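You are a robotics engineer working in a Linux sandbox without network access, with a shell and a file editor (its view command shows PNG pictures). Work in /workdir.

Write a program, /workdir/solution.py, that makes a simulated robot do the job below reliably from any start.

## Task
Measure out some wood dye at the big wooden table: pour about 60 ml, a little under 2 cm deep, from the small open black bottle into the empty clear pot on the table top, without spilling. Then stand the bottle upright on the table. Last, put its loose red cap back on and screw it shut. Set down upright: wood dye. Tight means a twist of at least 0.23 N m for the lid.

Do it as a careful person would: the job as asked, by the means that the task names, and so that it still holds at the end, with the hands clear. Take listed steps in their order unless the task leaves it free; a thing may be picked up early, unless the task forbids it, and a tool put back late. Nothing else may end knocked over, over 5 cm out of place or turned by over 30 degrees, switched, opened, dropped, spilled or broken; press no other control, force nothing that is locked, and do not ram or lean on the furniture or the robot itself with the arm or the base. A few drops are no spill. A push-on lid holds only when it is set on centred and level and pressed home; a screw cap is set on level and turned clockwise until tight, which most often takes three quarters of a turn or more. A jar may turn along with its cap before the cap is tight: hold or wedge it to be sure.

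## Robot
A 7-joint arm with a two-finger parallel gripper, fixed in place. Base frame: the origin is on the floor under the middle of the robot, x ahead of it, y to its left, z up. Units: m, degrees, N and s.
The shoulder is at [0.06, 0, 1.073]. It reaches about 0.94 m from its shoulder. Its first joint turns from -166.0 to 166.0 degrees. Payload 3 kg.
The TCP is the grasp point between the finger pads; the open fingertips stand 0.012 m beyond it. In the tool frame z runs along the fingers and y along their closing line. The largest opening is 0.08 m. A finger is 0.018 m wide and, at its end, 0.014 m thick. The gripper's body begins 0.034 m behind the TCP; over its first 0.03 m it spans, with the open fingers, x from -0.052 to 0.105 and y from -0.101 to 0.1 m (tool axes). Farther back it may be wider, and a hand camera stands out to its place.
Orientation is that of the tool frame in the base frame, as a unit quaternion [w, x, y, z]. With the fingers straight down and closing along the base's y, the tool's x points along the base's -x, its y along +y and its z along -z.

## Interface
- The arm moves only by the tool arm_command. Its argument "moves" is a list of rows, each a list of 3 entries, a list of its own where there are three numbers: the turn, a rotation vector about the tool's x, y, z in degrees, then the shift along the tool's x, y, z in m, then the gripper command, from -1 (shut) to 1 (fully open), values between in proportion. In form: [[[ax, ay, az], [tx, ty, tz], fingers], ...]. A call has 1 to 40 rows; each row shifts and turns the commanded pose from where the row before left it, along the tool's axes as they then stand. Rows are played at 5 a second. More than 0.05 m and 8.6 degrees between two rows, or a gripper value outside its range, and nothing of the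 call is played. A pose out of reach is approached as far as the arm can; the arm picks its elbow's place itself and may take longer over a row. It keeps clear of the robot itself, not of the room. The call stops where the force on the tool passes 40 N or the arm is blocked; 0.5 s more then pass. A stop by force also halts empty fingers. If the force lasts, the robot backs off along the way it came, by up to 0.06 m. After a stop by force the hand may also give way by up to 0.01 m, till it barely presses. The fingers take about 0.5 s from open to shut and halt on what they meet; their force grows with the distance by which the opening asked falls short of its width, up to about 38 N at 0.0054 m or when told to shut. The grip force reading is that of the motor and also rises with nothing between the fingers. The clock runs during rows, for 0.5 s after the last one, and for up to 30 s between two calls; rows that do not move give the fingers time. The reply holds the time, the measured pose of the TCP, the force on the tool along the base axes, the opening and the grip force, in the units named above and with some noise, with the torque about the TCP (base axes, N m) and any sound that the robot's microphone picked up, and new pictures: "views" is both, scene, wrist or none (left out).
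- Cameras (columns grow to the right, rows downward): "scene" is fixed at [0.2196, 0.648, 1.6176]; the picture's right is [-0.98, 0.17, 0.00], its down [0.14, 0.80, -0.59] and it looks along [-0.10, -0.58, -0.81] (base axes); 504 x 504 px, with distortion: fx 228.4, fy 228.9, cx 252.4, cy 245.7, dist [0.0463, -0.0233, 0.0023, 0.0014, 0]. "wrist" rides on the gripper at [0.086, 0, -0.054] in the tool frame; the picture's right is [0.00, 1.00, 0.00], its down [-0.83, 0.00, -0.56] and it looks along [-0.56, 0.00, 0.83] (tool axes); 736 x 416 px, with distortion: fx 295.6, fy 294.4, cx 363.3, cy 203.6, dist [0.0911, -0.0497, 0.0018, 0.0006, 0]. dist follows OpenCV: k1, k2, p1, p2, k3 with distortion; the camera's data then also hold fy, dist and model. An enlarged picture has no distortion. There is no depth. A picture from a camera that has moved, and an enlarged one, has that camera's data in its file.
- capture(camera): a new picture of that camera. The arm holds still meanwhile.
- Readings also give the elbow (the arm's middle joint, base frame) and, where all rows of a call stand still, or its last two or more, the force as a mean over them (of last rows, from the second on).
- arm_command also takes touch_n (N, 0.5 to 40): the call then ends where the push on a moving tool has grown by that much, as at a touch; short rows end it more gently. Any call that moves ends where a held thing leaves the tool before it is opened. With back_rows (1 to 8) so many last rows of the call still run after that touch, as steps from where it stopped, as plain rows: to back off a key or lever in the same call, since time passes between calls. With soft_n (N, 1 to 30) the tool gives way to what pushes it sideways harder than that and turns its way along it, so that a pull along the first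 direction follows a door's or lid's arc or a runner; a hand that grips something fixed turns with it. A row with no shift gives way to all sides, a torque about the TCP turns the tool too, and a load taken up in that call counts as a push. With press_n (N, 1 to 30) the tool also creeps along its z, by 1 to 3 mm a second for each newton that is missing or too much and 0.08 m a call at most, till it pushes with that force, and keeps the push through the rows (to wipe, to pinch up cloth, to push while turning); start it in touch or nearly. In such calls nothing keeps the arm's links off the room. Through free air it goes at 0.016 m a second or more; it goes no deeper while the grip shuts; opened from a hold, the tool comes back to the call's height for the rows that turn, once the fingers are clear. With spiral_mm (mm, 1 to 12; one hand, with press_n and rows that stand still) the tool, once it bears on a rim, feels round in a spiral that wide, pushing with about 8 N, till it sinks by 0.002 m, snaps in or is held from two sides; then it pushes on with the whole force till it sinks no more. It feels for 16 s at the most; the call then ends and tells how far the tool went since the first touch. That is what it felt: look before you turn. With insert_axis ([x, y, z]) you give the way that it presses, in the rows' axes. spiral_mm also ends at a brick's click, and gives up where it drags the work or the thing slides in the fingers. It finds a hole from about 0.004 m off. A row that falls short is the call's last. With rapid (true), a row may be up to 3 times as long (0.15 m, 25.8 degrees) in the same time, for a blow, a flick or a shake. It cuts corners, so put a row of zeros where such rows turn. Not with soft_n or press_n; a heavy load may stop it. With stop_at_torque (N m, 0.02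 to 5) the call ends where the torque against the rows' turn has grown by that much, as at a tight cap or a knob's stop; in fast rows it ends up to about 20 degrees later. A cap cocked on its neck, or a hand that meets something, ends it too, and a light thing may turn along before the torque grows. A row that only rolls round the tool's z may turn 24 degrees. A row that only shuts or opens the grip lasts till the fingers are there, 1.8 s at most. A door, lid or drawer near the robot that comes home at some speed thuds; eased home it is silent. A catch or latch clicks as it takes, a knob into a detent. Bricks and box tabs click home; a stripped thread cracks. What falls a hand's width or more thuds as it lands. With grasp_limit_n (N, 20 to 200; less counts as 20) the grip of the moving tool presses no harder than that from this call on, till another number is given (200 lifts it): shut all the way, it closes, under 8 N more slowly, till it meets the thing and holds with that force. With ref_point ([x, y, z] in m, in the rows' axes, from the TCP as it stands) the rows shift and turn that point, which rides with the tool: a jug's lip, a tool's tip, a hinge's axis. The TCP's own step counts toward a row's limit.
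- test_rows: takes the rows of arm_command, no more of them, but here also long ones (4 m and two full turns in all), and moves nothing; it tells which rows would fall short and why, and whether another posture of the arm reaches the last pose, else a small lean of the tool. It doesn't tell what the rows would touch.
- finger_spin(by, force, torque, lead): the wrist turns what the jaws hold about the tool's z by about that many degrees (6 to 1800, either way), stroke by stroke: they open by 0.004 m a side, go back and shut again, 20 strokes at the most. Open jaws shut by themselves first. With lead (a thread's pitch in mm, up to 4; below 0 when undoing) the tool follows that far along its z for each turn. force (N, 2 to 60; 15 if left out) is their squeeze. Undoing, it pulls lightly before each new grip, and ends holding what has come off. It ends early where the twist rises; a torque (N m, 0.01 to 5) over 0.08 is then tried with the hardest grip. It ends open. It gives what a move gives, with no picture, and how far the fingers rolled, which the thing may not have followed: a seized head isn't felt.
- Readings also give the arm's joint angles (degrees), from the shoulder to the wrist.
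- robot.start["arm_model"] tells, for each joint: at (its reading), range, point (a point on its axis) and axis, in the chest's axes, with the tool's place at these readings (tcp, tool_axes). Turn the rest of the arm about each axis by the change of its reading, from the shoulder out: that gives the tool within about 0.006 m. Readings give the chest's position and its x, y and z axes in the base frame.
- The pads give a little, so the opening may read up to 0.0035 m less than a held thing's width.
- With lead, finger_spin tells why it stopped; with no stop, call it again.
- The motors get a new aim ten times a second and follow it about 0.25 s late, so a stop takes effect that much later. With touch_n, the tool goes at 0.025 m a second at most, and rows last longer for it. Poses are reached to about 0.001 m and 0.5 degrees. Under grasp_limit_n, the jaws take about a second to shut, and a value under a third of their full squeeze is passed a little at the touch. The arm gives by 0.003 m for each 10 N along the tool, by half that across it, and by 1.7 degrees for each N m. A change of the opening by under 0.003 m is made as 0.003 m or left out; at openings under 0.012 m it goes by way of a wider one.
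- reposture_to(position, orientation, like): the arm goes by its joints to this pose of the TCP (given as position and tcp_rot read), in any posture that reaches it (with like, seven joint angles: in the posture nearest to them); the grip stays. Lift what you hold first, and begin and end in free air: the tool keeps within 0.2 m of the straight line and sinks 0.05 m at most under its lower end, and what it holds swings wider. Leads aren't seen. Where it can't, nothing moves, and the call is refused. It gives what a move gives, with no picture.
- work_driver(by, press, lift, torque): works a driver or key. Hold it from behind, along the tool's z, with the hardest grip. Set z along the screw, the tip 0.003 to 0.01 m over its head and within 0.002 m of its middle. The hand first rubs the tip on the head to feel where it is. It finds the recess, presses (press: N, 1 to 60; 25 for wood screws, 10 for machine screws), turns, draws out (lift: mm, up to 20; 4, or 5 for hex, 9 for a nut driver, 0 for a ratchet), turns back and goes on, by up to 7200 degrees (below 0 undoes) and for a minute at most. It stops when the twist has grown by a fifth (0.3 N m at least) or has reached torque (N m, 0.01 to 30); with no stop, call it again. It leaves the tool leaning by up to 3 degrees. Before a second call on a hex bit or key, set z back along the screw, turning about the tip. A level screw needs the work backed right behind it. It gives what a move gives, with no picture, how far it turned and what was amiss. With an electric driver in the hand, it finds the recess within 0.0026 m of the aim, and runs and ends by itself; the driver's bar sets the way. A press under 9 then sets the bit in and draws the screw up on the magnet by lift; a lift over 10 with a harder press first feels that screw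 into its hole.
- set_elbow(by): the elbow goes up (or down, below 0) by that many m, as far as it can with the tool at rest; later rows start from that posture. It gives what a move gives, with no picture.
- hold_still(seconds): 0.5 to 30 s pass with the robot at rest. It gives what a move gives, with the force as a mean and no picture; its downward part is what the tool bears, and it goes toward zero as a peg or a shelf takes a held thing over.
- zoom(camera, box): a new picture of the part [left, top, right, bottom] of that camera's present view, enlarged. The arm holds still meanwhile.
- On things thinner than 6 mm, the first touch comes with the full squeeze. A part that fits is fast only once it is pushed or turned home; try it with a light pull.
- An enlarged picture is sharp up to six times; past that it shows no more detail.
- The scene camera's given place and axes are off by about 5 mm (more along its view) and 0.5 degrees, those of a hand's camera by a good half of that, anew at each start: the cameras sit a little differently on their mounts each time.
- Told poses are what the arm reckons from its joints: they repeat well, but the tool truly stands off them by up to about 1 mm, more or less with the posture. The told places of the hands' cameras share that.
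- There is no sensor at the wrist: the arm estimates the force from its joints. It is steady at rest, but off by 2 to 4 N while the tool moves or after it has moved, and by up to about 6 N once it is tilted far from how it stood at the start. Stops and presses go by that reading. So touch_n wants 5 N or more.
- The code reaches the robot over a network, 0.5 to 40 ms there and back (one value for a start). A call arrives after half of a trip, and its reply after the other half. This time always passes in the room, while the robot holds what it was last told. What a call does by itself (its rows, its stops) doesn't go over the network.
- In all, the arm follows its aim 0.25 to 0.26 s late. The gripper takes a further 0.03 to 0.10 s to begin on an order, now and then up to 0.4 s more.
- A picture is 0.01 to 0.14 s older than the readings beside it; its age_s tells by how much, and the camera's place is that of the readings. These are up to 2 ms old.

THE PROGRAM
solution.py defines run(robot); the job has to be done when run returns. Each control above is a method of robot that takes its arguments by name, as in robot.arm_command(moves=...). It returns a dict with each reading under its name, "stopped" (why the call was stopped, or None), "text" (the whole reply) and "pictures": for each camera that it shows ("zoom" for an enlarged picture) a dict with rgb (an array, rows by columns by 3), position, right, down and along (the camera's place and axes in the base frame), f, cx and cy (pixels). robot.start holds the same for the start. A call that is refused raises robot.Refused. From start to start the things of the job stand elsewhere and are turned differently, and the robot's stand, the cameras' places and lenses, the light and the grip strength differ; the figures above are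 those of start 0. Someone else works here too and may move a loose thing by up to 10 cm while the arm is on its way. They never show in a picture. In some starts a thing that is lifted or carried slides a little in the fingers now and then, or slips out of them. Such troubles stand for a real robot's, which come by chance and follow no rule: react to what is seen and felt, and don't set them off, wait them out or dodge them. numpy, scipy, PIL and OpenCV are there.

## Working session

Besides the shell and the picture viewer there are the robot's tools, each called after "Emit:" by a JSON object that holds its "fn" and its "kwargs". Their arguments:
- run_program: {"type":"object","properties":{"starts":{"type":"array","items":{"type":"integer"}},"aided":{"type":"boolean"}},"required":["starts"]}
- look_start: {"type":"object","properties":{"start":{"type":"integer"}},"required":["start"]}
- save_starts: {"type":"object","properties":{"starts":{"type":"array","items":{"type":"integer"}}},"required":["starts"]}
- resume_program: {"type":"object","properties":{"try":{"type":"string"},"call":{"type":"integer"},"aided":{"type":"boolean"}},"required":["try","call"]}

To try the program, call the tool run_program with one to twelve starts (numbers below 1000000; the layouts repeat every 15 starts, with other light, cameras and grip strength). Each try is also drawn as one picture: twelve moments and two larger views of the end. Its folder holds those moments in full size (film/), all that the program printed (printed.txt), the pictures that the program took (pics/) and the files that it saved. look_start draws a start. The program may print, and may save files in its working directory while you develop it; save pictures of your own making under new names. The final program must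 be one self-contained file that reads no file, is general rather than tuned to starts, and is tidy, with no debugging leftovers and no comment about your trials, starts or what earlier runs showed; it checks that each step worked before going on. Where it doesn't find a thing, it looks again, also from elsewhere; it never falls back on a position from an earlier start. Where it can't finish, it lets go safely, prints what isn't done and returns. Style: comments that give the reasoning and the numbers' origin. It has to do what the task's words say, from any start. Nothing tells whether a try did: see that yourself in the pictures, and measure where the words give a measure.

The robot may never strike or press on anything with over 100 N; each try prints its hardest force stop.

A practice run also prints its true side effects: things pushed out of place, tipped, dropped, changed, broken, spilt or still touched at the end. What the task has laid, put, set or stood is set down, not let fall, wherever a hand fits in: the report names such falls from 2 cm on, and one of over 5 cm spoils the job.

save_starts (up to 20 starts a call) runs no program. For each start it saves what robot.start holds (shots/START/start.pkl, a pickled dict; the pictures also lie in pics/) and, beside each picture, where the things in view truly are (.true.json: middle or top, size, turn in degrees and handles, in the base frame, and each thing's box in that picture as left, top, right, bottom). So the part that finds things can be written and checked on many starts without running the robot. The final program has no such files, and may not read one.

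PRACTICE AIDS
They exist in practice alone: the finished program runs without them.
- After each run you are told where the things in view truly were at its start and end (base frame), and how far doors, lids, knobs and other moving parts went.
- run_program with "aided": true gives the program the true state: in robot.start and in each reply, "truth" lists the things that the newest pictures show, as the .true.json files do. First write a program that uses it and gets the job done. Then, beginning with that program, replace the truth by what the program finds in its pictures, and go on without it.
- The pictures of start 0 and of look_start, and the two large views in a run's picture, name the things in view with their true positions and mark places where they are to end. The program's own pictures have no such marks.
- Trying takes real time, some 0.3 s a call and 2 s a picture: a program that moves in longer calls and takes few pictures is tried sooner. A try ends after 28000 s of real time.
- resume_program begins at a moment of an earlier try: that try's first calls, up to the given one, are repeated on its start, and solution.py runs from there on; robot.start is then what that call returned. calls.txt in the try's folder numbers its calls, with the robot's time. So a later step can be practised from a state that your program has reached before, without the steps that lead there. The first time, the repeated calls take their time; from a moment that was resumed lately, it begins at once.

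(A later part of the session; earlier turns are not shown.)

```bash
cd /workdir; cat dev/parts/1_head.py dev/parts/2_arm.py
```

```text
"""Pour 60 ml of wood dye into the clear pot, stand the bottle on the table, screw its cap on.

Everything is found with the wrist camera.  The bottle is known by the red collar on its neck,
the cap by being a red disc, the pot by the circles of its floor and rim.  The red discs also
serve to calibrate the camera's mount and the table's height, and pairs of overhead pictures give
a height map against which the hand's paths are checked.

Units: m, degrees, N, ml.  A pose is (place of the TCP, tool axes as the columns of a matrix).
"""
from collections import namedtuple
from contextlib import suppress
from itertools import combinations

import cv2
import numpy as np
from scipy import ndimage
from scipy.optimize import brentq, least_squares
from scipy.spatial.transform import Rotation

# ------------------------------------------------------------------------------------ the things

# A red part as a short upright cylinder: its radius, half its thickness, the height of its middle
# over the table, and whether it shows as a ring.  All sizes of things are measured from pictures.
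Disc = namedtuple("Disc", "radius half height hollow")
COLLAR = Disc(0.0180, 0.0006, 0.1309, True)
CAP = Disc(0.0179, 0.0073, 0.0080, False)
CAP_ON_BOTTLE = Disc(0.0180, 0.0105, 0.1408, False)     # cap and collar merge into one red shape

BOTTLE_RADIUS, NECK_RADIUS, BOTTLE_HEIGHT = 0.030, 0.015, 0.148
SHOULDER = (0.097, 0.123)           # heights between which the body narrows to the neck
CAP_HEIGHT = 0.016
POT_HEIGHT, POT_FLOOR = 0.084, 0.003                    # heights of the rim and the inner floor
POT_FLOOR_RADIUS, POT_RIM_RADII = 0.0327, (0.037, 0.040)

WANTED_ML, TOLERANCE_ML = 60, 2     # 60 ml stand 17.4 mm deep in this pot

# ------------------------------------------------------------------------------------- the robot

SHOULDER_XY, SHOULDER_Z = np.array([0.06, 0.0]), 1.073
UP = np.array([0.0, 0.0, 1.0])
FINGERTIP = 0.012                   # beyond the TCP
OVERHEAD_PITCH = 56                 # the camera leans by 34 degrees: so it looks straight down

# Gripper commands; -1 to 1 is an opening of 0 to 0.08.
OPEN, SHUT = 1.0, -1.0
ROUND_CAP = 0.4                     # 0.056: 10 mm of play on each side of the cap
ON_CAP = -0.7                       # 0.012: both fingertips stand on the cap's top

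BOTTLE_GRIP = 0.080                 # on the straight body, and with the wrist clear of the table
CAP_GRIP = FINGERTIP + 0.003        # fingertips 3 mm over the table, and later over the collar


def hand_boxes(opening):
    """The hand in the tool frame, as boxes: low corner, high corner, and a rounding added to them."""
    half = opening / 2
    return [((-0.012, -half - 0.016, -0.012), (0.012, half + 0.016, FINGERTIP), 0),     # fingers
            ((-0.012, -half - 0.040, -0.034), (0.012, half + 0.040, -0.012), 0),        # their roots
            ((-0.032, -0.102, -0.110), (0.032, 0.102, -0.034), 0),                      # body
            ((-0.052, -0.024, -0.110), (0.105, 0.024, -0.034), 0),                      # camera stem
            ((0, 0, -0.260), (0, 0, -0.165), 0.055)]                                    # wrist


EMPTY_HAND = hand_boxes(0.080)
HAND_AT_CAP = hand_boxes(0.056)
HAND_WITH_BOTTLE = hand_boxes(0.060) + [
    ((-BOTTLE_GRIP, -0.028, -0.028), (SHOULDER[0] - BOTTLE_GRIP, 0.028, 0.028), 0),
    ((0.0, -0.018, -0.018), (BOTTLE_HEIGHT - BOTTLE_GRIP, 0.018, 0.018), 0)]


class Setback(Exception):
    """A step did not work, or the room is not as it was last seen."""


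def require(condition, trouble):
    if not condition:
        raise Setback(trouble)


# -------------------------------------------------------------------------------------- geometry

def heading(way):
    return np.array([np.cos(np.radians(way)), np.sin(np.radians(way)), 0.0])


def bearing(point):
    """The direction in which the shoulder sees a point."""
    x, y = point[:2] - SHOULDER_XY
    return np.degrees(np.arctan2(y, x))


def reach(point):
    return np.linalg.norm(point[:2] - SHOULDER_XY)


def within_reach(point, farthest):
    return point - max(0, reach(point) - farthest) * heading(bearing(point))


def apart(a, b):
    """Distance as seen from above."""
    return np.linalg.norm(np.asarray(a)[..., :2] - np.asarray(b)[..., :2], axis=-1)


def at_height(point, z):
    return np.array([point[0], point[1], z])


def tool_axes(way, pitch):
    """Fingers pointing along `way`, `pitch` below level, closing level, the camera above them."""
    cos, sin = np.cos(np.radians(pitch)), np.sin(np.radians(pitch))
    x, z = heading(way) * sin + UP * cos, heading(way) * cos - UP * sin
    return np.column_stack([x, np.cross(z, x), z])


def fingers_down(point, roll):
    """Tool axes over `point` for which the wrist's last joint stands at about `roll`."""
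    return tool_axes(bearing(point) + 180 - roll, 90)


def turned(vector):
    return cv2.Rodrigues(np.asarray(vector, float))[0]


def turn_between(a, b):
    """The rotation vector, in the axes a, that takes a to b."""
    return Rotation.from_matrix(a.T @ b).as_rotvec()


def plan_grid(middle, half, cell, along=(1.0, 0.0)):
    """Points of a level grid; the columns run along `along`."""
    x = np.append(along[:2], 0) / np.hypot(*along[:2])
    i, j = np.meshgrid(np.arange(-half[0], half[0], cell), np.arange(-half[1], half[1], cell))
    return middle + i[..., None] * x + j[..., None] * np.cross(UP, x)


def circle(radius, z, ways=np.arange(0, 360, 5)):
    angles = np.radians(ways)
    return np.stack(np.broadcast_arrays(radius * np.cos(angles), radius * np.sin(angles), z), -1)


def upright_cylinder(foot, radius, height):
    return np.concatenate([foot + circle(radius, z, np.arange(0, 360, 15))
                           for z in np.arange(height, 0, -0.015)])


def kept_ml(tilt):
    """What stays in the bottle at this tilt: the part of its inside that lies below the lip."""
    z, step = np.linspace(0.002, BOTTLE_HEIGHT, 600, retstep=True)
    radius = np.interp(z, SHOULDER, (BOTTLE_RADIUS, NECK_RADIUS)) - 0.001       # less the wall
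    # Each slice is cut by the liquid's surface in a chord, this many radii off its middle.
    chord = np.clip((radius[-1] - (BOTTLE_HEIGHT - z) / np.tan(np.radians(tilt))) / radius, -1, 1)
    return np.sum(radius ** 2 * (np.arccos(chord) - chord * np.sqrt(1 - chord ** 2))) * step * 1e6


def pot_radius(depth):
    return np.interp(depth, (0, POT_HEIGHT - POT_FLOOR), (POT_FLOOR_RADIUS, POT_RIM_RADII[0]))


def pot_ml(depth):
    low, high = pot_radius(0), pot_radius(depth)
    return np.pi * depth * (low ** 2 + low * high + high ** 2) / 3 * 1e6


# --------------------------------------------------------------------------------------- the arm

class Arm:
    """Turns poses into rows, and keeps the latest readings."""

    def __init__(self, robot):
        self.robot = robot
        self.grip = OPEN
        self.read(robot.start)
        self.aim = self.place, self.axes        # rows count from the commanded pose

    def read(self, reply):
        w, x, y, z = reply["tcp_rot"]
        self.place = np.array(reply["position"])
        self.axes = Rotation.from_quat([x, y, z, w]).as_matrix()
        self.push = reply["contact_force"][2]
        self.twist = reply["moment"][2]
        self.gap = reply["finger_gap"]
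        self.roll = reply["joint angles"][6]
        self.stopped = reply["stopped"]

    def wait(self, seconds=0.5):
        self.read(self.robot.hold_still(seconds=seconds))

    def play(self, rows, **options):
        for first in range(0, len(rows), 40):
            self.read(self.robot.arm_command(moves=rows[first:first + 40], **options))
            if self.stopped:
                self.aim = self.place, self.axes
                require("left the tool" not in self.stopped, "what the hand held slipped out")
                return

    def fingers(self, grip):
        self.grip = grip
        self.play([[[0, 0, 0], [0, 0, 0], grip]])

    def release(self, grip):
        """Ease the squeeze, then open by 3 mm at a time, and only then to `grip`: jaws that open at
        once can take a light thing along."""
        for opening in self.gap + np.array([-0.0006, 0.0026, 0.0058, 0.08]):
            self.fingers(float(np.clip(opening / 0.04 - 1, SHUT, grip)))

    def holds(self, radius):
        """The pads give, so the opening reads up to 3.5 mm less than the thing's width."""
        return self.grip == SHUT and -0.005 < self.gap - 2 * radius < 0.002

    def rows_through(self, poses, step, turn):
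        rows = []
        place, axes = self.aim
        for next_place, next_axes in poses:
            shift, rotation = next_place - place, turn_between(axes, next_axes)
            count = 1 + int(max(np.linalg.norm(shift) / step,
                                np.degrees(np.linalg.norm(rotation)) / turn))
            for _ in range(count):
                rows.append([np.degrees(rotation / count).tolist(),
                             (shift @ axes / count).tolist(), self.grip])
                axes = axes @ turned(rotation / count)
            place = next_place
        return rows

    def move(self, *poses, step=0.03, turn=7.0):
        """Go through the poses in straight lines, by at most `step` and `turn` in a row."""
        self.play(self.rows_through(poses, step, turn))
        require(not self.stopped, f"the arm was stopped ({self.stopped})")
        place, axes = poses[-1]
        off, askew = self.place - place, turn_between(axes, self.axes)
        if np.linalg.norm(off) > 0.006 or np.linalg.norm(askew) > np.radians(3):
            self.aim = self.place, self.axes
            raise Setback("the arm fell short of a pose")
        # Leaning a little to the reading keeps the reckoned aim from drifting off the real one.
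        self.aim = place + 0.3 * off, axes @ turned(0.3 * askew)

    def withdraw(self, place, step):
        """Go towards a place as far as the arm can."""
        self.play(self.rows_through([(place, self.aim[1])], step, 1.0))
        self.aim = self.place, self.axes

    def touch_down(self, lowest, step=0.001, force=6):
        """Sink till something bears, and tell whether it did.  The force reading is off by up to
        4 N in motion, so 6 N is about the lightest touch that can be trusted."""
        end = at_height(self.aim[0], lowest), self.aim[1]
        self.play(self.rows_through([end], step, 1.0), touch_n=force)
        if not self.stopped:
            self.aim = end
        return bool(self.stopped)

    def wind(self, place, roll):
        """With the fingers down, go to `place` while the last joint winds round to `roll`."""
        start, way = self.aim[0], np.degrees(np.arctan2(*self.aim[1][1::-1, 0]))
        turn = self.roll - roll + bearing(place) - bearing(start)
        self.move(*[(start + (place - start) * share, tool_axes(way + turn * share, 90))
                    for share in (1 / 3, 2 / 3, 1)])

    def rise(self, z, step=0.03):
        if z > self.aim[0][2]:
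            self.move((at_height(self.aim[0], z), self.aim[1]), step=step)

    def screw(self, angle, sink, rows, **options):
        """Turn clockwise about the fingers and advance along them."""
        self.play([[[0, 0, angle / rows], [0, 0, sink / rows], self.grip]] * rows, **options)

    def swing(self, place, axes, like):
        """Change to the posture nearest to the joint angles `like`, in free air."""
        x, y, z, w = Rotation.from_matrix(axes).as_quat().tolist()
        self.read(self.robot.reposture_to(position=place.tolist(), orientation=[w, x, y, z],
                                          like=[float(angle) for angle in like]))
        self.aim = self.place, self.axes
        require(not self.stopped, f"the arm was stopped ({self.stopped})")
        self.move((place, axes))

    # The postures keep every joint well inside its range for the moves that follow them.

    def swing_down(self, place, roll):
        self.swing(place, fingers_down(place, roll), [bearing(place), 0, 0, 105, 0, 75, roll])

    def swing_overhead(self, place, axes):
        self.swing(place, axes, [bearing(place), -15, 0, 125, -15, 35, -165])

    def swing_level(self, place, axes):
        self.swing(place, axes, [bearing(place) - 25, -10, 30, 135, -120, 55, -40])
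```

```bash
cd /workdir; cat dev/parts/3_pictures.py
```

```text
# -------------------------------------------------------------------------------------- pictures

class View:
    """A wrist picture.  `mount` is the camera's shift and turn off its told seat, in its own axes;
    all views share that array, so each gains from every later calibration."""

    def __init__(self, picture, told_place, told_axes, mount):
        self.rgb = picture["rgb"]
        self.size = np.array(self.rgb.shape[1::-1])
        self.focal = np.array([picture["f"], picture.get("fy", picture["f"])])
        self.centre = np.array([picture["cx"], picture["cy"]])
        self.dist = np.array(picture.get("dist", np.zeros(5)), float)
        self.told_place, self.told_axes, self.mount = told_place, told_axes, mount

    @property
    def place(self):
        return self.told_place + self.told_axes @ self.mount[:3]

    @property
    def axes(self):
        return self.told_axes @ turned(self.mount[3:])

    def project(self, points):
        local = (points - self.place) @ self.axes
        x, y = (local[..., i] / np.maximum(local[..., 2], 1e-3) for i in (0, 1))
        k1, k2, p1, p2, k3 = self.dist
        r2 = np.minimum(x * x + y * y, 2.5)     # beyond the corners the polynomial folds back
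        gain = 1 + r2 * (k1 + r2 * (k2 + r2 * k3))
        bent = [x * gain + 2 * p1 * x * y + p2 * (r2 + 2 * x * x),
                y * gain + 2 * p2 * x * y + p1 * (r2 + 2 * y * y)]
        return (np.stack(bent, -1) * self.focal + self.centre).astype(np.float32)

    def own_rays(self, pixels):
        """Rays through the pixels in the camera's axes."""
        flat = (np.reshape(pixels, (-1, 1, 2)) - self.centre) / self.focal
        flat = cv2.undistortPoints(flat, np.eye(3), self.dist)[:, 0]
        return np.column_stack([flat, np.ones(len(flat))])

    def shows(self, points):
        """Which points fall in the picture, above its lowest 30 % where the fingers are."""
        pixels = self.project(points)
        return np.all((pixels > 2) & (pixels < self.size * (1, 0.7) - 3), axis=-1)

    def sample(self, image, points):
        return cv2.remap(image, self.project(points), None, cv2.INTER_LINEAR,
                         borderMode=cv2.BORDER_REPLICATE)

    def light(self):
        """Log brightness: differences in it don't depend on the exposure."""
        return np.log(self.rgb.mean(2, dtype=np.float32) + 20)


def slopes(image):
    return np.dstack([cv2.Sobel(image, -1, 1, 0), cv2.Sobel(image, -1, 0, 1)]) / 8


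# ------------------------------------------------------------------------------------- red discs

def red_regions(rgb, least):
    """Contours of at least `least` points.  Wood and rust are red too, but have more green than
    blue, which counts against them."""
    red, green, blue = cv2.split(cv2.GaussianBlur(rgb.astype(np.float32), (0, 0), 0.7))
    excess = red - np.maximum(green, blue) - 1.5 * np.maximum(green - blue, 0)
    mask = (excess > 0.18 * (red + 25)).astype(np.uint8)
    contours, _ = cv2.findContours(mask, cv2.RETR_EXTERNAL, cv2.CHAIN_APPROX_NONE)
    return [contour for contour in contours if len(contour) >= least], mask


def misses(disc, origin, rays):
    """How far rays pass outside the outline of a disc that lies level about (0, 0, 0)."""
    top, bottom = (origin[:2] + rays[:, :2] * ((z - origin[2]) / rays[:, 2:])
                   for z in (disc.half, -disc.half))
    run = bottom - top
    share = np.clip(-np.sum(top * run, 1) / (np.sum(run * run, 1) + 1e-12), 0, 1)
    nearest = top + run * share[:, None]
    radius = np.linalg.norm(nearest, axis=1) + 1e-9
    # A level distance is foreshortened for a slanting ray.
    outward = np.sum(nearest * rays[:, :2], 1) / radius
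    return (radius - disc.radius) * np.abs(rays[:, 2]) / np.hypot(rays[:, 2], outward)


def robust_fit(residuals, first, x_scale=0.001):
    """Least squares for an outline.  A red thing behind the disc may have joined it, so points
    that miss by more than the edge's 0.1 mm of scatter are first damped, then all but dropped."""
    for loss in ("soft_l1", "cauchy"):
        best = least_squares(residuals, first, loss=loss, f_scale=0.0001, x_scale=x_scale, max_nfev=50)
        first = best.x
    return best


class Outline:
    """The outer edge of a red region.  Only points on its convex hull count, since the neck or a
    finger may hide a part."""

    def __init__(self, view, contour, mask):
        hull = cv2.convexHull(contour)
        pixels = contour[::max(1, len(contour) // 200), 0].astype(float)
        outer = [cv2.pointPolygonTest(hull, tuple(pixel), True) < 1.5 for pixel in pixels]
        framed = np.all((pixels > 1) & (pixels < view.size - 2), axis=1)
        self.view = view
        self.own_rays = view.own_rays(pixels)[outer & framed]
        self.solid = mask[cv2.fillConvexPoly(np.zeros_like(mask), hull, 1) > 0].mean()

    def rays(self):
        return self.own_rays @ self.view.axes.T

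    def misses(self, disc, centre):
        return misses(disc, self.view.place - centre, self.rays())

    def fit(self, disc, z=None):
        """The disc's centre, at the height z if that is known; None if this is no such disc."""
        if len(self.own_rays) < 40 or (self.solid < 0.7) != disc.hollow:
            return None

        # The outline's widest span is about the disc's diameter, which gives the range.
        origin, rays = self.view.place, self.rays()
        rays /= np.linalg.norm(rays, axis=1, keepdims=True)
        spans = np.linalg.norm(rays[:, None] - rays, axis=2)
        a, b = np.unravel_index(spans.argmax(), spans.shape)
        rough = origin + (rays[a] + rays[b]) * disc.radius / spans[a, b]

        def farther(centre):
            return np.linalg.norm(centre - origin) / np.linalg.norm(rough - origin)

        def solve(centre, first):
            return robust_fit(lambda x: self.misses(disc, centre(x)) / farther(centre(x)), first)

        # A true disc fits to 0.3 mm nearly all round.  Its thickness adds up to a sixth to the
        # span; a fit nearer than the span says is of a scrap, whose range can't be trusted.
        free = solve(np.array, rough)
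        if np.mean(np.abs(free.fun) < 0.0003) < 0.7 or not 0.95 < farther(free.x) < 1.25:
            return None
        self.own_rays = self.own_rays[np.abs(free.fun) < 0.001]
        if z is None:
            return free.x
        if abs(free.x[2] - z) > 0.15 * np.linalg.norm(free.x - origin):
            return None
        return at_height(solve(lambda xy: at_height(xy, z), free.x[:2]).x, z)


def outlines(view):
    contours, mask = red_regions(view.rgb, 100)
    return [Outline(view, contour, mask) for contour in contours]


class Mark:
    """A red disc at one place, with all the outlines seen of it there."""

    def __init__(self, disc, centre):
        self.disc, self.centre = disc, centre
        self.outlines = []

    @property
    def foot(self):
        return self.centre - self.disc.height * UP


# --------------------------------------------------------------------------------- the clear pot

def ring_filter(radius, cell):
    """Weights that average over a ring, and the ring's outward directions."""
    size = int(radius / cell) + 3
    y, x = np.mgrid[-size:size + 1, -size:size + 1].astype(np.float32)
    distance = np.hypot(x, y) + 1e-6
    weights = np.exp(-0.5 * ((distance - radius / cell) / 0.6) ** 2)
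    return weights / weights.sum(), x / distance, y / distance


def pot_votes(view, grid, cell):
    """For each point of the table, how much it looks like the pot's foot: the floor is a disc
    lighter than the wood, the rim a thin light line.  Only the edges' directions count, so faint
    ones weigh as much as strong ones; each of the two gives at most 1."""
    def plan(height):
        return cv2.GaussianBlur(view.sample(view.light(), grid + height * UP), (0, 0), 0.8)

    def over_ring(image, weights):
        return cv2.filter2D(image, -1, weights)

    slope = slopes(plan(POT_FLOOR))
    slope /= np.linalg.norm(slope, axis=2, keepdims=True) + 0.008
    ring, x, y = ring_filter(POT_FLOOR_RADIUS, cell)
    floor = -over_ring(slope[..., 0], ring * x) - over_ring(slope[..., 1], ring * y)

    image = plan(POT_HEIGHT)
    xx, yy, xy = (cv2.Sobel(image, -1, *order) / 4 for order in ((2, 0), (0, 2), (1, 1)))
    strength = np.sqrt(xx * xx + yy * yy + 2 * xy * xy) + 0.008
    ring, x, y = ring_filter(np.mean(POT_RIM_RADII), cell)
    rim = -(over_ring(xx / strength, ring * x * x) + over_ring(yy / strength, ring * y * y)
            + over_ring(xy / strength, 2 * ring * x * y))
    return floor + rim


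def find_pot(views, middle):
    """The pot's foot within 0.6 of `middle`, or None.  Floor and rim line up in several views only
    for a thing of the pot's height: it scores about 1.4, other round things up to 0.7."""
    cell = 0.002
    grid = plan_grid(middle, (0.6, 0.6), cell)
    votes = count = 0
    for view in views:
        seen = view.shows(grid) & view.shows(grid + POT_HEIGHT * UP)
        votes, count = votes + seen * pot_votes(view, grid, cell), count + seen
    score = votes / np.maximum(count, 2)
    best = np.unravel_index(score.argmax(), score.shape)
    return grid[best] if score[best] > 0.95 else None


class Edges:
    """The edges of an enlarged picture, each with about the same weight however faint it is."""

    def __init__(self, view, blur):
        slope = slopes(cv2.GaussianBlur(view.light(), (0, 0), blur))
        self.view = view
        self.field = slope / (np.linalg.norm(slope, axis=2, keepdims=True) + 0.004)

    def inward(self, arcs):
        """For each arc (a row of points): 1 if it gets lighter inward all along, -1 if darker."""
        along = np.gradient(self.view.project(arcs), axis=1)
        along /= np.linalg.norm(along, axis=2, keepdims=True) + 1e-6
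        slope = self.view.sample(self.field, arcs)
        return np.mean(slope[..., 0] * along[..., 1] - slope[..., 1] * along[..., 0], axis=1)


def fit_pot(view, foot, rim_weight=1.0):
    """The pot's foot within 8 mm of `foot`, and how well the pot's circles fit there (-1 to 1)."""
    edges = Edges(view, 1.5)
    feet = plan_grid(foot, (0.008, 0.008), 0.0003).reshape(-1, 1, 3)
    floor = edges.inward(feet + circle(POT_FLOOR_RADIUS, POT_FLOOR))
    inner, outer = (edges.inward(feet + circle(radius, POT_HEIGHT)) for radius in POT_RIM_RADII)
    score = (floor + rim_weight * (outer - inner)) / (1 + 2 * rim_weight)
    return feet[score.argmax(), 0], score.max()


def liquid_depth(view, foot):
    """The depth at which the liquid meets the pot's wall, or None if no such line shows.

    The liquid is as clear as the pot, but its meniscus is a dark ring.  The ring's outer edge has
    to show on the near wall and on the far one, so the two matches are multiplied: that gives about
    0.5 on a meniscus and under 0.05 elsewhere."""
    edges = Edges(view, 1.2)
    towards = np.degrees(np.arctan2(*(view.place - foot)[1::-1]))
    # Lower than 2 mm, the floor's own edge is in the way; the ring's size is known to 1 mm.
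    depths, wider = np.meshgrid(np.arange(0.002, 0.045, 0.0002), np.arange(-0.0004, 0.0013, 0.0004))
    depths = depths.reshape(-1, 1)
    radii = pot_radius(depths) + wider.reshape(-1, 1)
    near, far = (edges.inward(foot + circle(radii, POT_FLOOR + depths, way + np.arange(-60, 61, 2)))
                 for way in (towards, towards + 180))
    score = np.minimum(near, 0) * np.minimum(far, 0)
    return depths[score.argmax(), 0] if score.max() > 0.15 else None


def looks_dry(view, foot):
    """Whether the pot's floor shows from above, and is even.  Its brightness changes by up to 0.005
    from cell to cell when it is dry, and by 0.007 or more once liquid runs onto it."""
    grid = plan_grid(foot + POT_FLOOR * UP, (0.03, 0.03), 0.0003)
    light = view.sample(view.light(), grid)
    # Leave out the floor's edge, and the black bottle, which hides a part of it.
    floor = (apart(grid, foot) < 0.028) & (light > np.percentile(light, 90) - 0.4)
    floor = ndimage.minimum_filter(floor, 11)
    slope = np.linalg.norm(slopes(cv2.GaussianBlur(light, (0, 0), 1.3)), axis=2)
    return floor.mean() > 0.1 and np.percentile(slope[floor], 70) < 0.006


# ---------------------------------------------------------------------------------- the height map

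def stereo_points(a, b, table):
    """Points and their colours from two overhead views at one height.  Both are laid flat on the
    table's plane with their rows along the baseline, so what stands higher shifts along the rows."""
    cell = 0.0015
    baseline = apart(a.place, b.place)
    grid = plan_grid(at_height((a.place + b.place) / 2, table), (0.5, 0.4), cell, b.place - a.place)
    # Shifts from -0.8 to 1.6 baselines reach from the room's floor to 0.25 over the table.
    least = -int(0.8 * baseline / cell)
    span = 16 * int(np.ceil(2.4 * baseline / cell / 16))
    plans = [view.sample(view.rgb, grid) for view in (a, b)]
    matcher = cv2.StereoSGBM_create(least, span, 5, P1=600, P2=3600, disp12MaxDiff=1,
                                    uniquenessRatio=10, speckleWindowSize=60, speckleRange=2,
                                    mode=cv2.STEREO_SGBM_MODE_HH4)
    padded = [np.pad(plan, ((0, 0), (span, span), (0, 0))) for plan in plans]
    shift = matcher.compute(*padded)[:, span:-span] / 16
    partner = np.clip(np.arange(shift.shape[1]) - np.rint(shift).astype(int), 0, shift.shape[1] - 1)
    good = (shift >= least) & a.shows(grid) & np.take_along_axis(b.shows(grid), partner, 1)
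    scale = baseline / (baseline + shift[good] * cell)
    return a.place + (grid[good] - a.place) * scale[:, None], plans[0][good]


class HeightMap:
    """What stands on the table, and where its wood is bare; the discs in `without` are left out."""
    CELL = 0.005
    FLAT = 0.012        # lower things are lost in the map's noise
    LOW = 0.020         # lower things pass under the hand

    def __init__(self, views, middle, without):
        self.grid = plan_grid(middle, (0.5, 0.5), self.CELL)
        shape = self.grid.shape[:2]
        layers, colour = [], np.zeros(shape + (3,))
        for a, b in combinations(views, 2):
            if not 0.05 < apart(a.place, b.place) < 0.17:
                continue
            points, colours = stereo_points(a, b, middle[2])
            cells = np.rint((points - self.grid[0, 0])[:, 1::-1] / self.CELL).astype(int)
            inside = np.all((cells >= 0) & (cells < shape), axis=1)
            cells, colours, heights = cells[inside], colours[inside], points[inside, 2] - middle[2]
            require(np.mean(np.abs(heights) < 0.02) > 0.05, "no table shows under the bottle")
            heights -= np.median(heights[np.abs(heights) < 0.02])       # each pair's own bias
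            layers.append(np.full(shape, -np.inf))
            np.maximum.at(layers[-1], tuple(cells.T), heights)
            level = np.abs(heights) < self.FLAT
            np.add.at(colour, tuple(cells[level].T), colours[level])
        # A false match seldom comes twice, and then only as a speck: a height counts where two pairs
        # of views and four neighbouring cells agree on it, on a patch of 4 cm2 or more.
        agreed = np.sort(layers, axis=0)[-2]
        self.height = np.minimum(agreed, ndimage.rank_filter(agreed, -4, size=3))
        left_out = np.any([apart(self.grid, foot) < radius for foot, radius in without], axis=0)
        self.height[left_out] = 0
        patches, _ = ndimage.label(self.height > self.LOW)
        self.height[(patches > 0) & (np.bincount(patches.ravel())[patches] < 16)] = self.LOW

        level = ndimage.binary_opening(np.abs(self.height) < self.FLAT, np.ones((3, 3)))
        labels, _ = ndimage.label(level)
        require(level.any(), "no table shows under the bottle")
        wood = labels == np.bincount(labels[level]).argmax()
        # The top is convex, which fills in the parts of it that things hide.
        hull = cv2.convexHull(np.argwhere(wood)[:, ::-1].astype(np.int32))
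        self.top = cv2.fillConvexPoly(np.zeros(shape, np.uint8), hull, 1) > 0
        # A flat rag or sheet differs from the wood in hue alone.
        hue = colour / (colour.sum(2, keepdims=True) + 1e-9)
        odd = np.linalg.norm(hue - np.median(hue[wood], axis=0), axis=2) > 0.06
        self.covered = level & odd & ~left_out

    def obstacles(self):
        """Points up the sides and over the tops of whatever stands on the table."""
        return np.concatenate([(self.grid + (self.height.clip(0)[..., None] - drop) * UP)
                               [self.height - drop > self.LOW] for drop in np.arange(0, 0.3, 0.02)])

    def free_spots(self, radius, also_taken):
        """Points 1 cm apart with so much bare wood all round them."""
        taken = ndimage.binary_opening((self.height > self.FLAT) | self.covered, np.ones((2, 2)))
        for foot, size in also_taken:
            taken |= apart(self.grid, foot) < size
        room = ndimage.distance_transform_edt(self.top & ~taken) * self.CELL
        return self.grid[::2, ::2][room[::2, ::2] > radius]


def clearance(points, boxes, poses):
    """The least distance between the points and the boxes of the hand at these poses, up to 0.05."""
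    least = 0.05
    for place, axes in poses:
        local = (points - place) @ axes
        local = local[np.all(np.abs(local[:, :2]) < 0.16, axis=1)]
        for low, high, rounding in boxes:
            outside = np.maximum(np.maximum(np.subtract(low, local), local - high), 0)
            least = np.min(np.linalg.norm(outside, axis=1) - rounding, initial=least)
    return least


def roomiest(options, room, enough=0.025):
    """The first option with enough room, or else the one with the most; and its room."""
    best, most = None, -1.0
    for option in options:
        gap = room(option)
        if gap > most:
            best, most = option, gap
        if gap >= enough:
            break
    return best, most
```

```bash
cd /workdir; cat dev/parts/4_eye.py
```

```text
# ------------------------------------------------------------------------------- the wrist camera

class Eye:
    """Takes the pictures, and keeps the marks by which mount and table are calibrated."""

    def __init__(self, arm):
        self.arm = arm
        self.lens = arm.robot.start["pictures"]["wrist"]
        # The camera's told seat in the tool frame.  Its place is reckoned from the TCP's reading,
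        # since that is what the hand is steered by.
        self.seat = (self.lens["position"] - arm.place) @ arm.axes
        self.facing = arm.axes.T @ self.told_axes(self.lens)
        self.mount = np.zeros(6)
        self.table = None
        self.marks = []

    @staticmethod
    def told_axes(picture):
        return np.column_stack([picture["right"], picture["down"], picture["along"]])

    def view(self, picture, axes=None):
        axes = self.told_axes(picture) if axes is None else axes
        return View(picture, self.arm.place + self.arm.axes @ self.seat, axes, self.mount)

    def pose_for(self, target, axes, distance, farthest):
        """The pose that has `target` in the middle of the picture, as far as the arm reaches."""
        return within_reach(target - axes @ (self.seat + distance * self.facing[:, 2]), farthest), axes

    def capture(self):
        self.arm.wait()     # the hand creeps by some 0.5 mm after a move
        return self.view(self.arm.robot.capture(camera="wrist")["pictures"]["wrist"])

    def enlarge(self, pixel, half):
        size = self.lens["rgb"].shape[1::-1]
        box = np.clip([pixel - half, pixel + half], 0, size).astype(int)
        reply = self.arm.robot.zoom(camera="wrist", box=box.ravel().tolist())
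        return self.view(reply["pictures"]["zoom"])

    def zoom(self, point, half):
        """An enlarged picture of what lies within `half` of the point."""
        self.arm.wait()
        whole = self.view(self.lens, self.arm.axes @ self.facing)
        pixel = whole.project(point)
        require(np.all((pixel > 0) & (pixel < whole.size)), "a thing is out of the camera's view")
        return self.enlarge(pixel, half * whole.focal / ((point - whole.place) @ whole.axes[:, 2]))

    def find(self, disc, whole):
        """Search the present view for a disc, enlarging each red patch that might be it."""
        z = None if self.table is None else self.table + disc.height
        contours, _ = red_regions(whole.rgb, 16)
        for contour in sorted(contours, key=len, reverse=True)[:12]:
            pixel, size = cv2.minEnclosingCircle(contour)
            ray = whole.own_rays(pixel)[0] @ whole.axes.T
            depth = disc.radius * whole.focal[0] / size
            if ray[2] > -0.2 or depth < 0.08:
                continue
            if z is not None and not 0.6 < depth * ray[2] / (z - whole.place[2]) < 2:
                continue
            for outline in outlines(self.enlarge(np.array(pixel), max(2 * size, 25))):
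                centre = outline.fit(disc, z)
                if centre is not None:
                    mark = Mark(disc, centre)
                    self.note(mark, outline)
                    return mark
        return None

    def locate(self, disc, near, within):
        """The outline and centre of a disc that is expected about `near`."""
        for outline in outlines(self.zoom(near, 0.025 + within)):
            centre = outline.fit(disc, near[2])
            if centre is not None and apart(centre, near) < within:
                return outline, centre
        raise Setback("the cap is not where it was" if disc is CAP else
                      "the bottle is not where it was")

    def follow(self, mark, within=0.005):
        """Check that a mark is still there, and return its centre by this look alone."""
        outline, centre = self.locate(mark.disc, mark.centre, within)
        self.note(mark, outline)
        return centre

    def note(self, mark, outline):
        """Add an outline; then fit mount, table and marks to all the outlines seen so far."""
        if not mark.outlines:
            self.marks.append(mark)
        mark.outlines.append(outline)
        if self.table is None:
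            self.table = mark.foot[2]
            return

        def residuals(x):
            self.mount[:], self.table = x[:6], x[6]
            # The mount is told to about 3 mm and 0.35 degrees; that weighs like a miss of 1 mm.
            parts = [x[:3] / 3, x[3:6] / 6]
            for each, xy in zip(self.marks, x[7:].reshape(-1, 2)):
                each.centre = at_height(xy, self.table + each.disc.height)
                parts += [seen.misses(each.disc, each.centre) for seen in each.outlines]
            return np.concatenate(parts)

        first = np.concatenate([self.mount, [self.table]] + [each.centre[:2] for each in self.marks])
        residuals(least_squares(residuals, first, loss="soft_l1", f_scale=0.0003,
                                x_scale=0.001, max_nfev=30).x)

    def held_collar(self, expected):
        """The held bottle's collar in the tool frame, and the bottle's lean about the jaws' closing
        line; None if the collar doesn't show.  Red things behind it, often the cap, may merge with
        it, so the ring is first searched for, and only the edge along it is fitted."""
        place, axes = self.arm.place, self.arm.axes
        view = self.zoom(place + axes @ expected, 0.03)
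        contours, mask = red_regions(view.rgb, 100)

        def level(lean):
            return axes @ turned([0, np.radians(lean), 0]) @ tool_axes(0, 0).T

        def match(centres, lean):
            """The share of the ring's near side with red just inside it and none just outside."""
            arcs = (circle(COLLAR.radius + wider, 0, np.arange(80, 281, 5)) for wider in (-0.001, 0.002))
            inside, outside = (view.sample(mask, place + centres @ axes.T + arc @ level(lean).T)
                               for arc in arcs)
            return np.mean(inside > outside, axis=1)

        def off(x, rays):
            return misses(COLLAR, (view.place - place - axes @ x[:3]) @ level(x[3]), rays @ level(x[3]))

        # It slides down or out of the jaws, and the palm stops its lean after some 10 degrees.
        centres = expected + np.mgrid[-25:6, -3:4, -4:11].reshape(3, -1, 1).transpose(1, 2, 0) / 1000
        leans = (0, 5, 10, -5)
        scores = np.array([match(centres, lean) for lean in leans])
        if scores.max() < 0.5:
            return None
        row, column = np.unravel_index(scores.argmax(), scores.shape)
        best = np.append(centres[column], leans[row])
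        edge = view.own_rays(np.concatenate(contours)[::3]) @ view.axes.T
        for band in (0.0012, 0.0004):
            rays = edge[np.abs(off(best, edge)) < band]
            best = robust_fit(lambda x: off(x, rays), best, x_scale=[0.001, 0.001, 0.001, 1.0]).x
        if match(best[None, None, :3], best[3]) < 0.5:
            return None
        return best[:3], best[3] - 0.5      # what an upright bottle reads

    def held_cap_edge(self, offset):
        """How far beyond the TCP the held cap's lower edge is: where its near side loses half its
        redness.  The cap's axis lies `offset` along the tool's x."""
        depths = np.arange(0.010, 0.030, 0.0002)
        side = np.stack(np.broadcast_arrays(offset + CAP.radius, [[-0.002], [0], [0.002]], depths), -1)
        view = self.zoom(self.arm.place + self.arm.axes @ side.mean(axis=(0, 1)), 0.025)
        colours = view.sample(view.rgb, self.arm.place + side @ self.arm.axes.T).mean(axis=0)
        redness = colours[:, 0] - colours[:, 1:].max(axis=1)
        red = redness > redness[0] / 2
        require(redness[0] > 0.3 * colours[0, 0] and not red.all(), "the cap has slid in the fingers")
        return depths[red.argmin()]
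```

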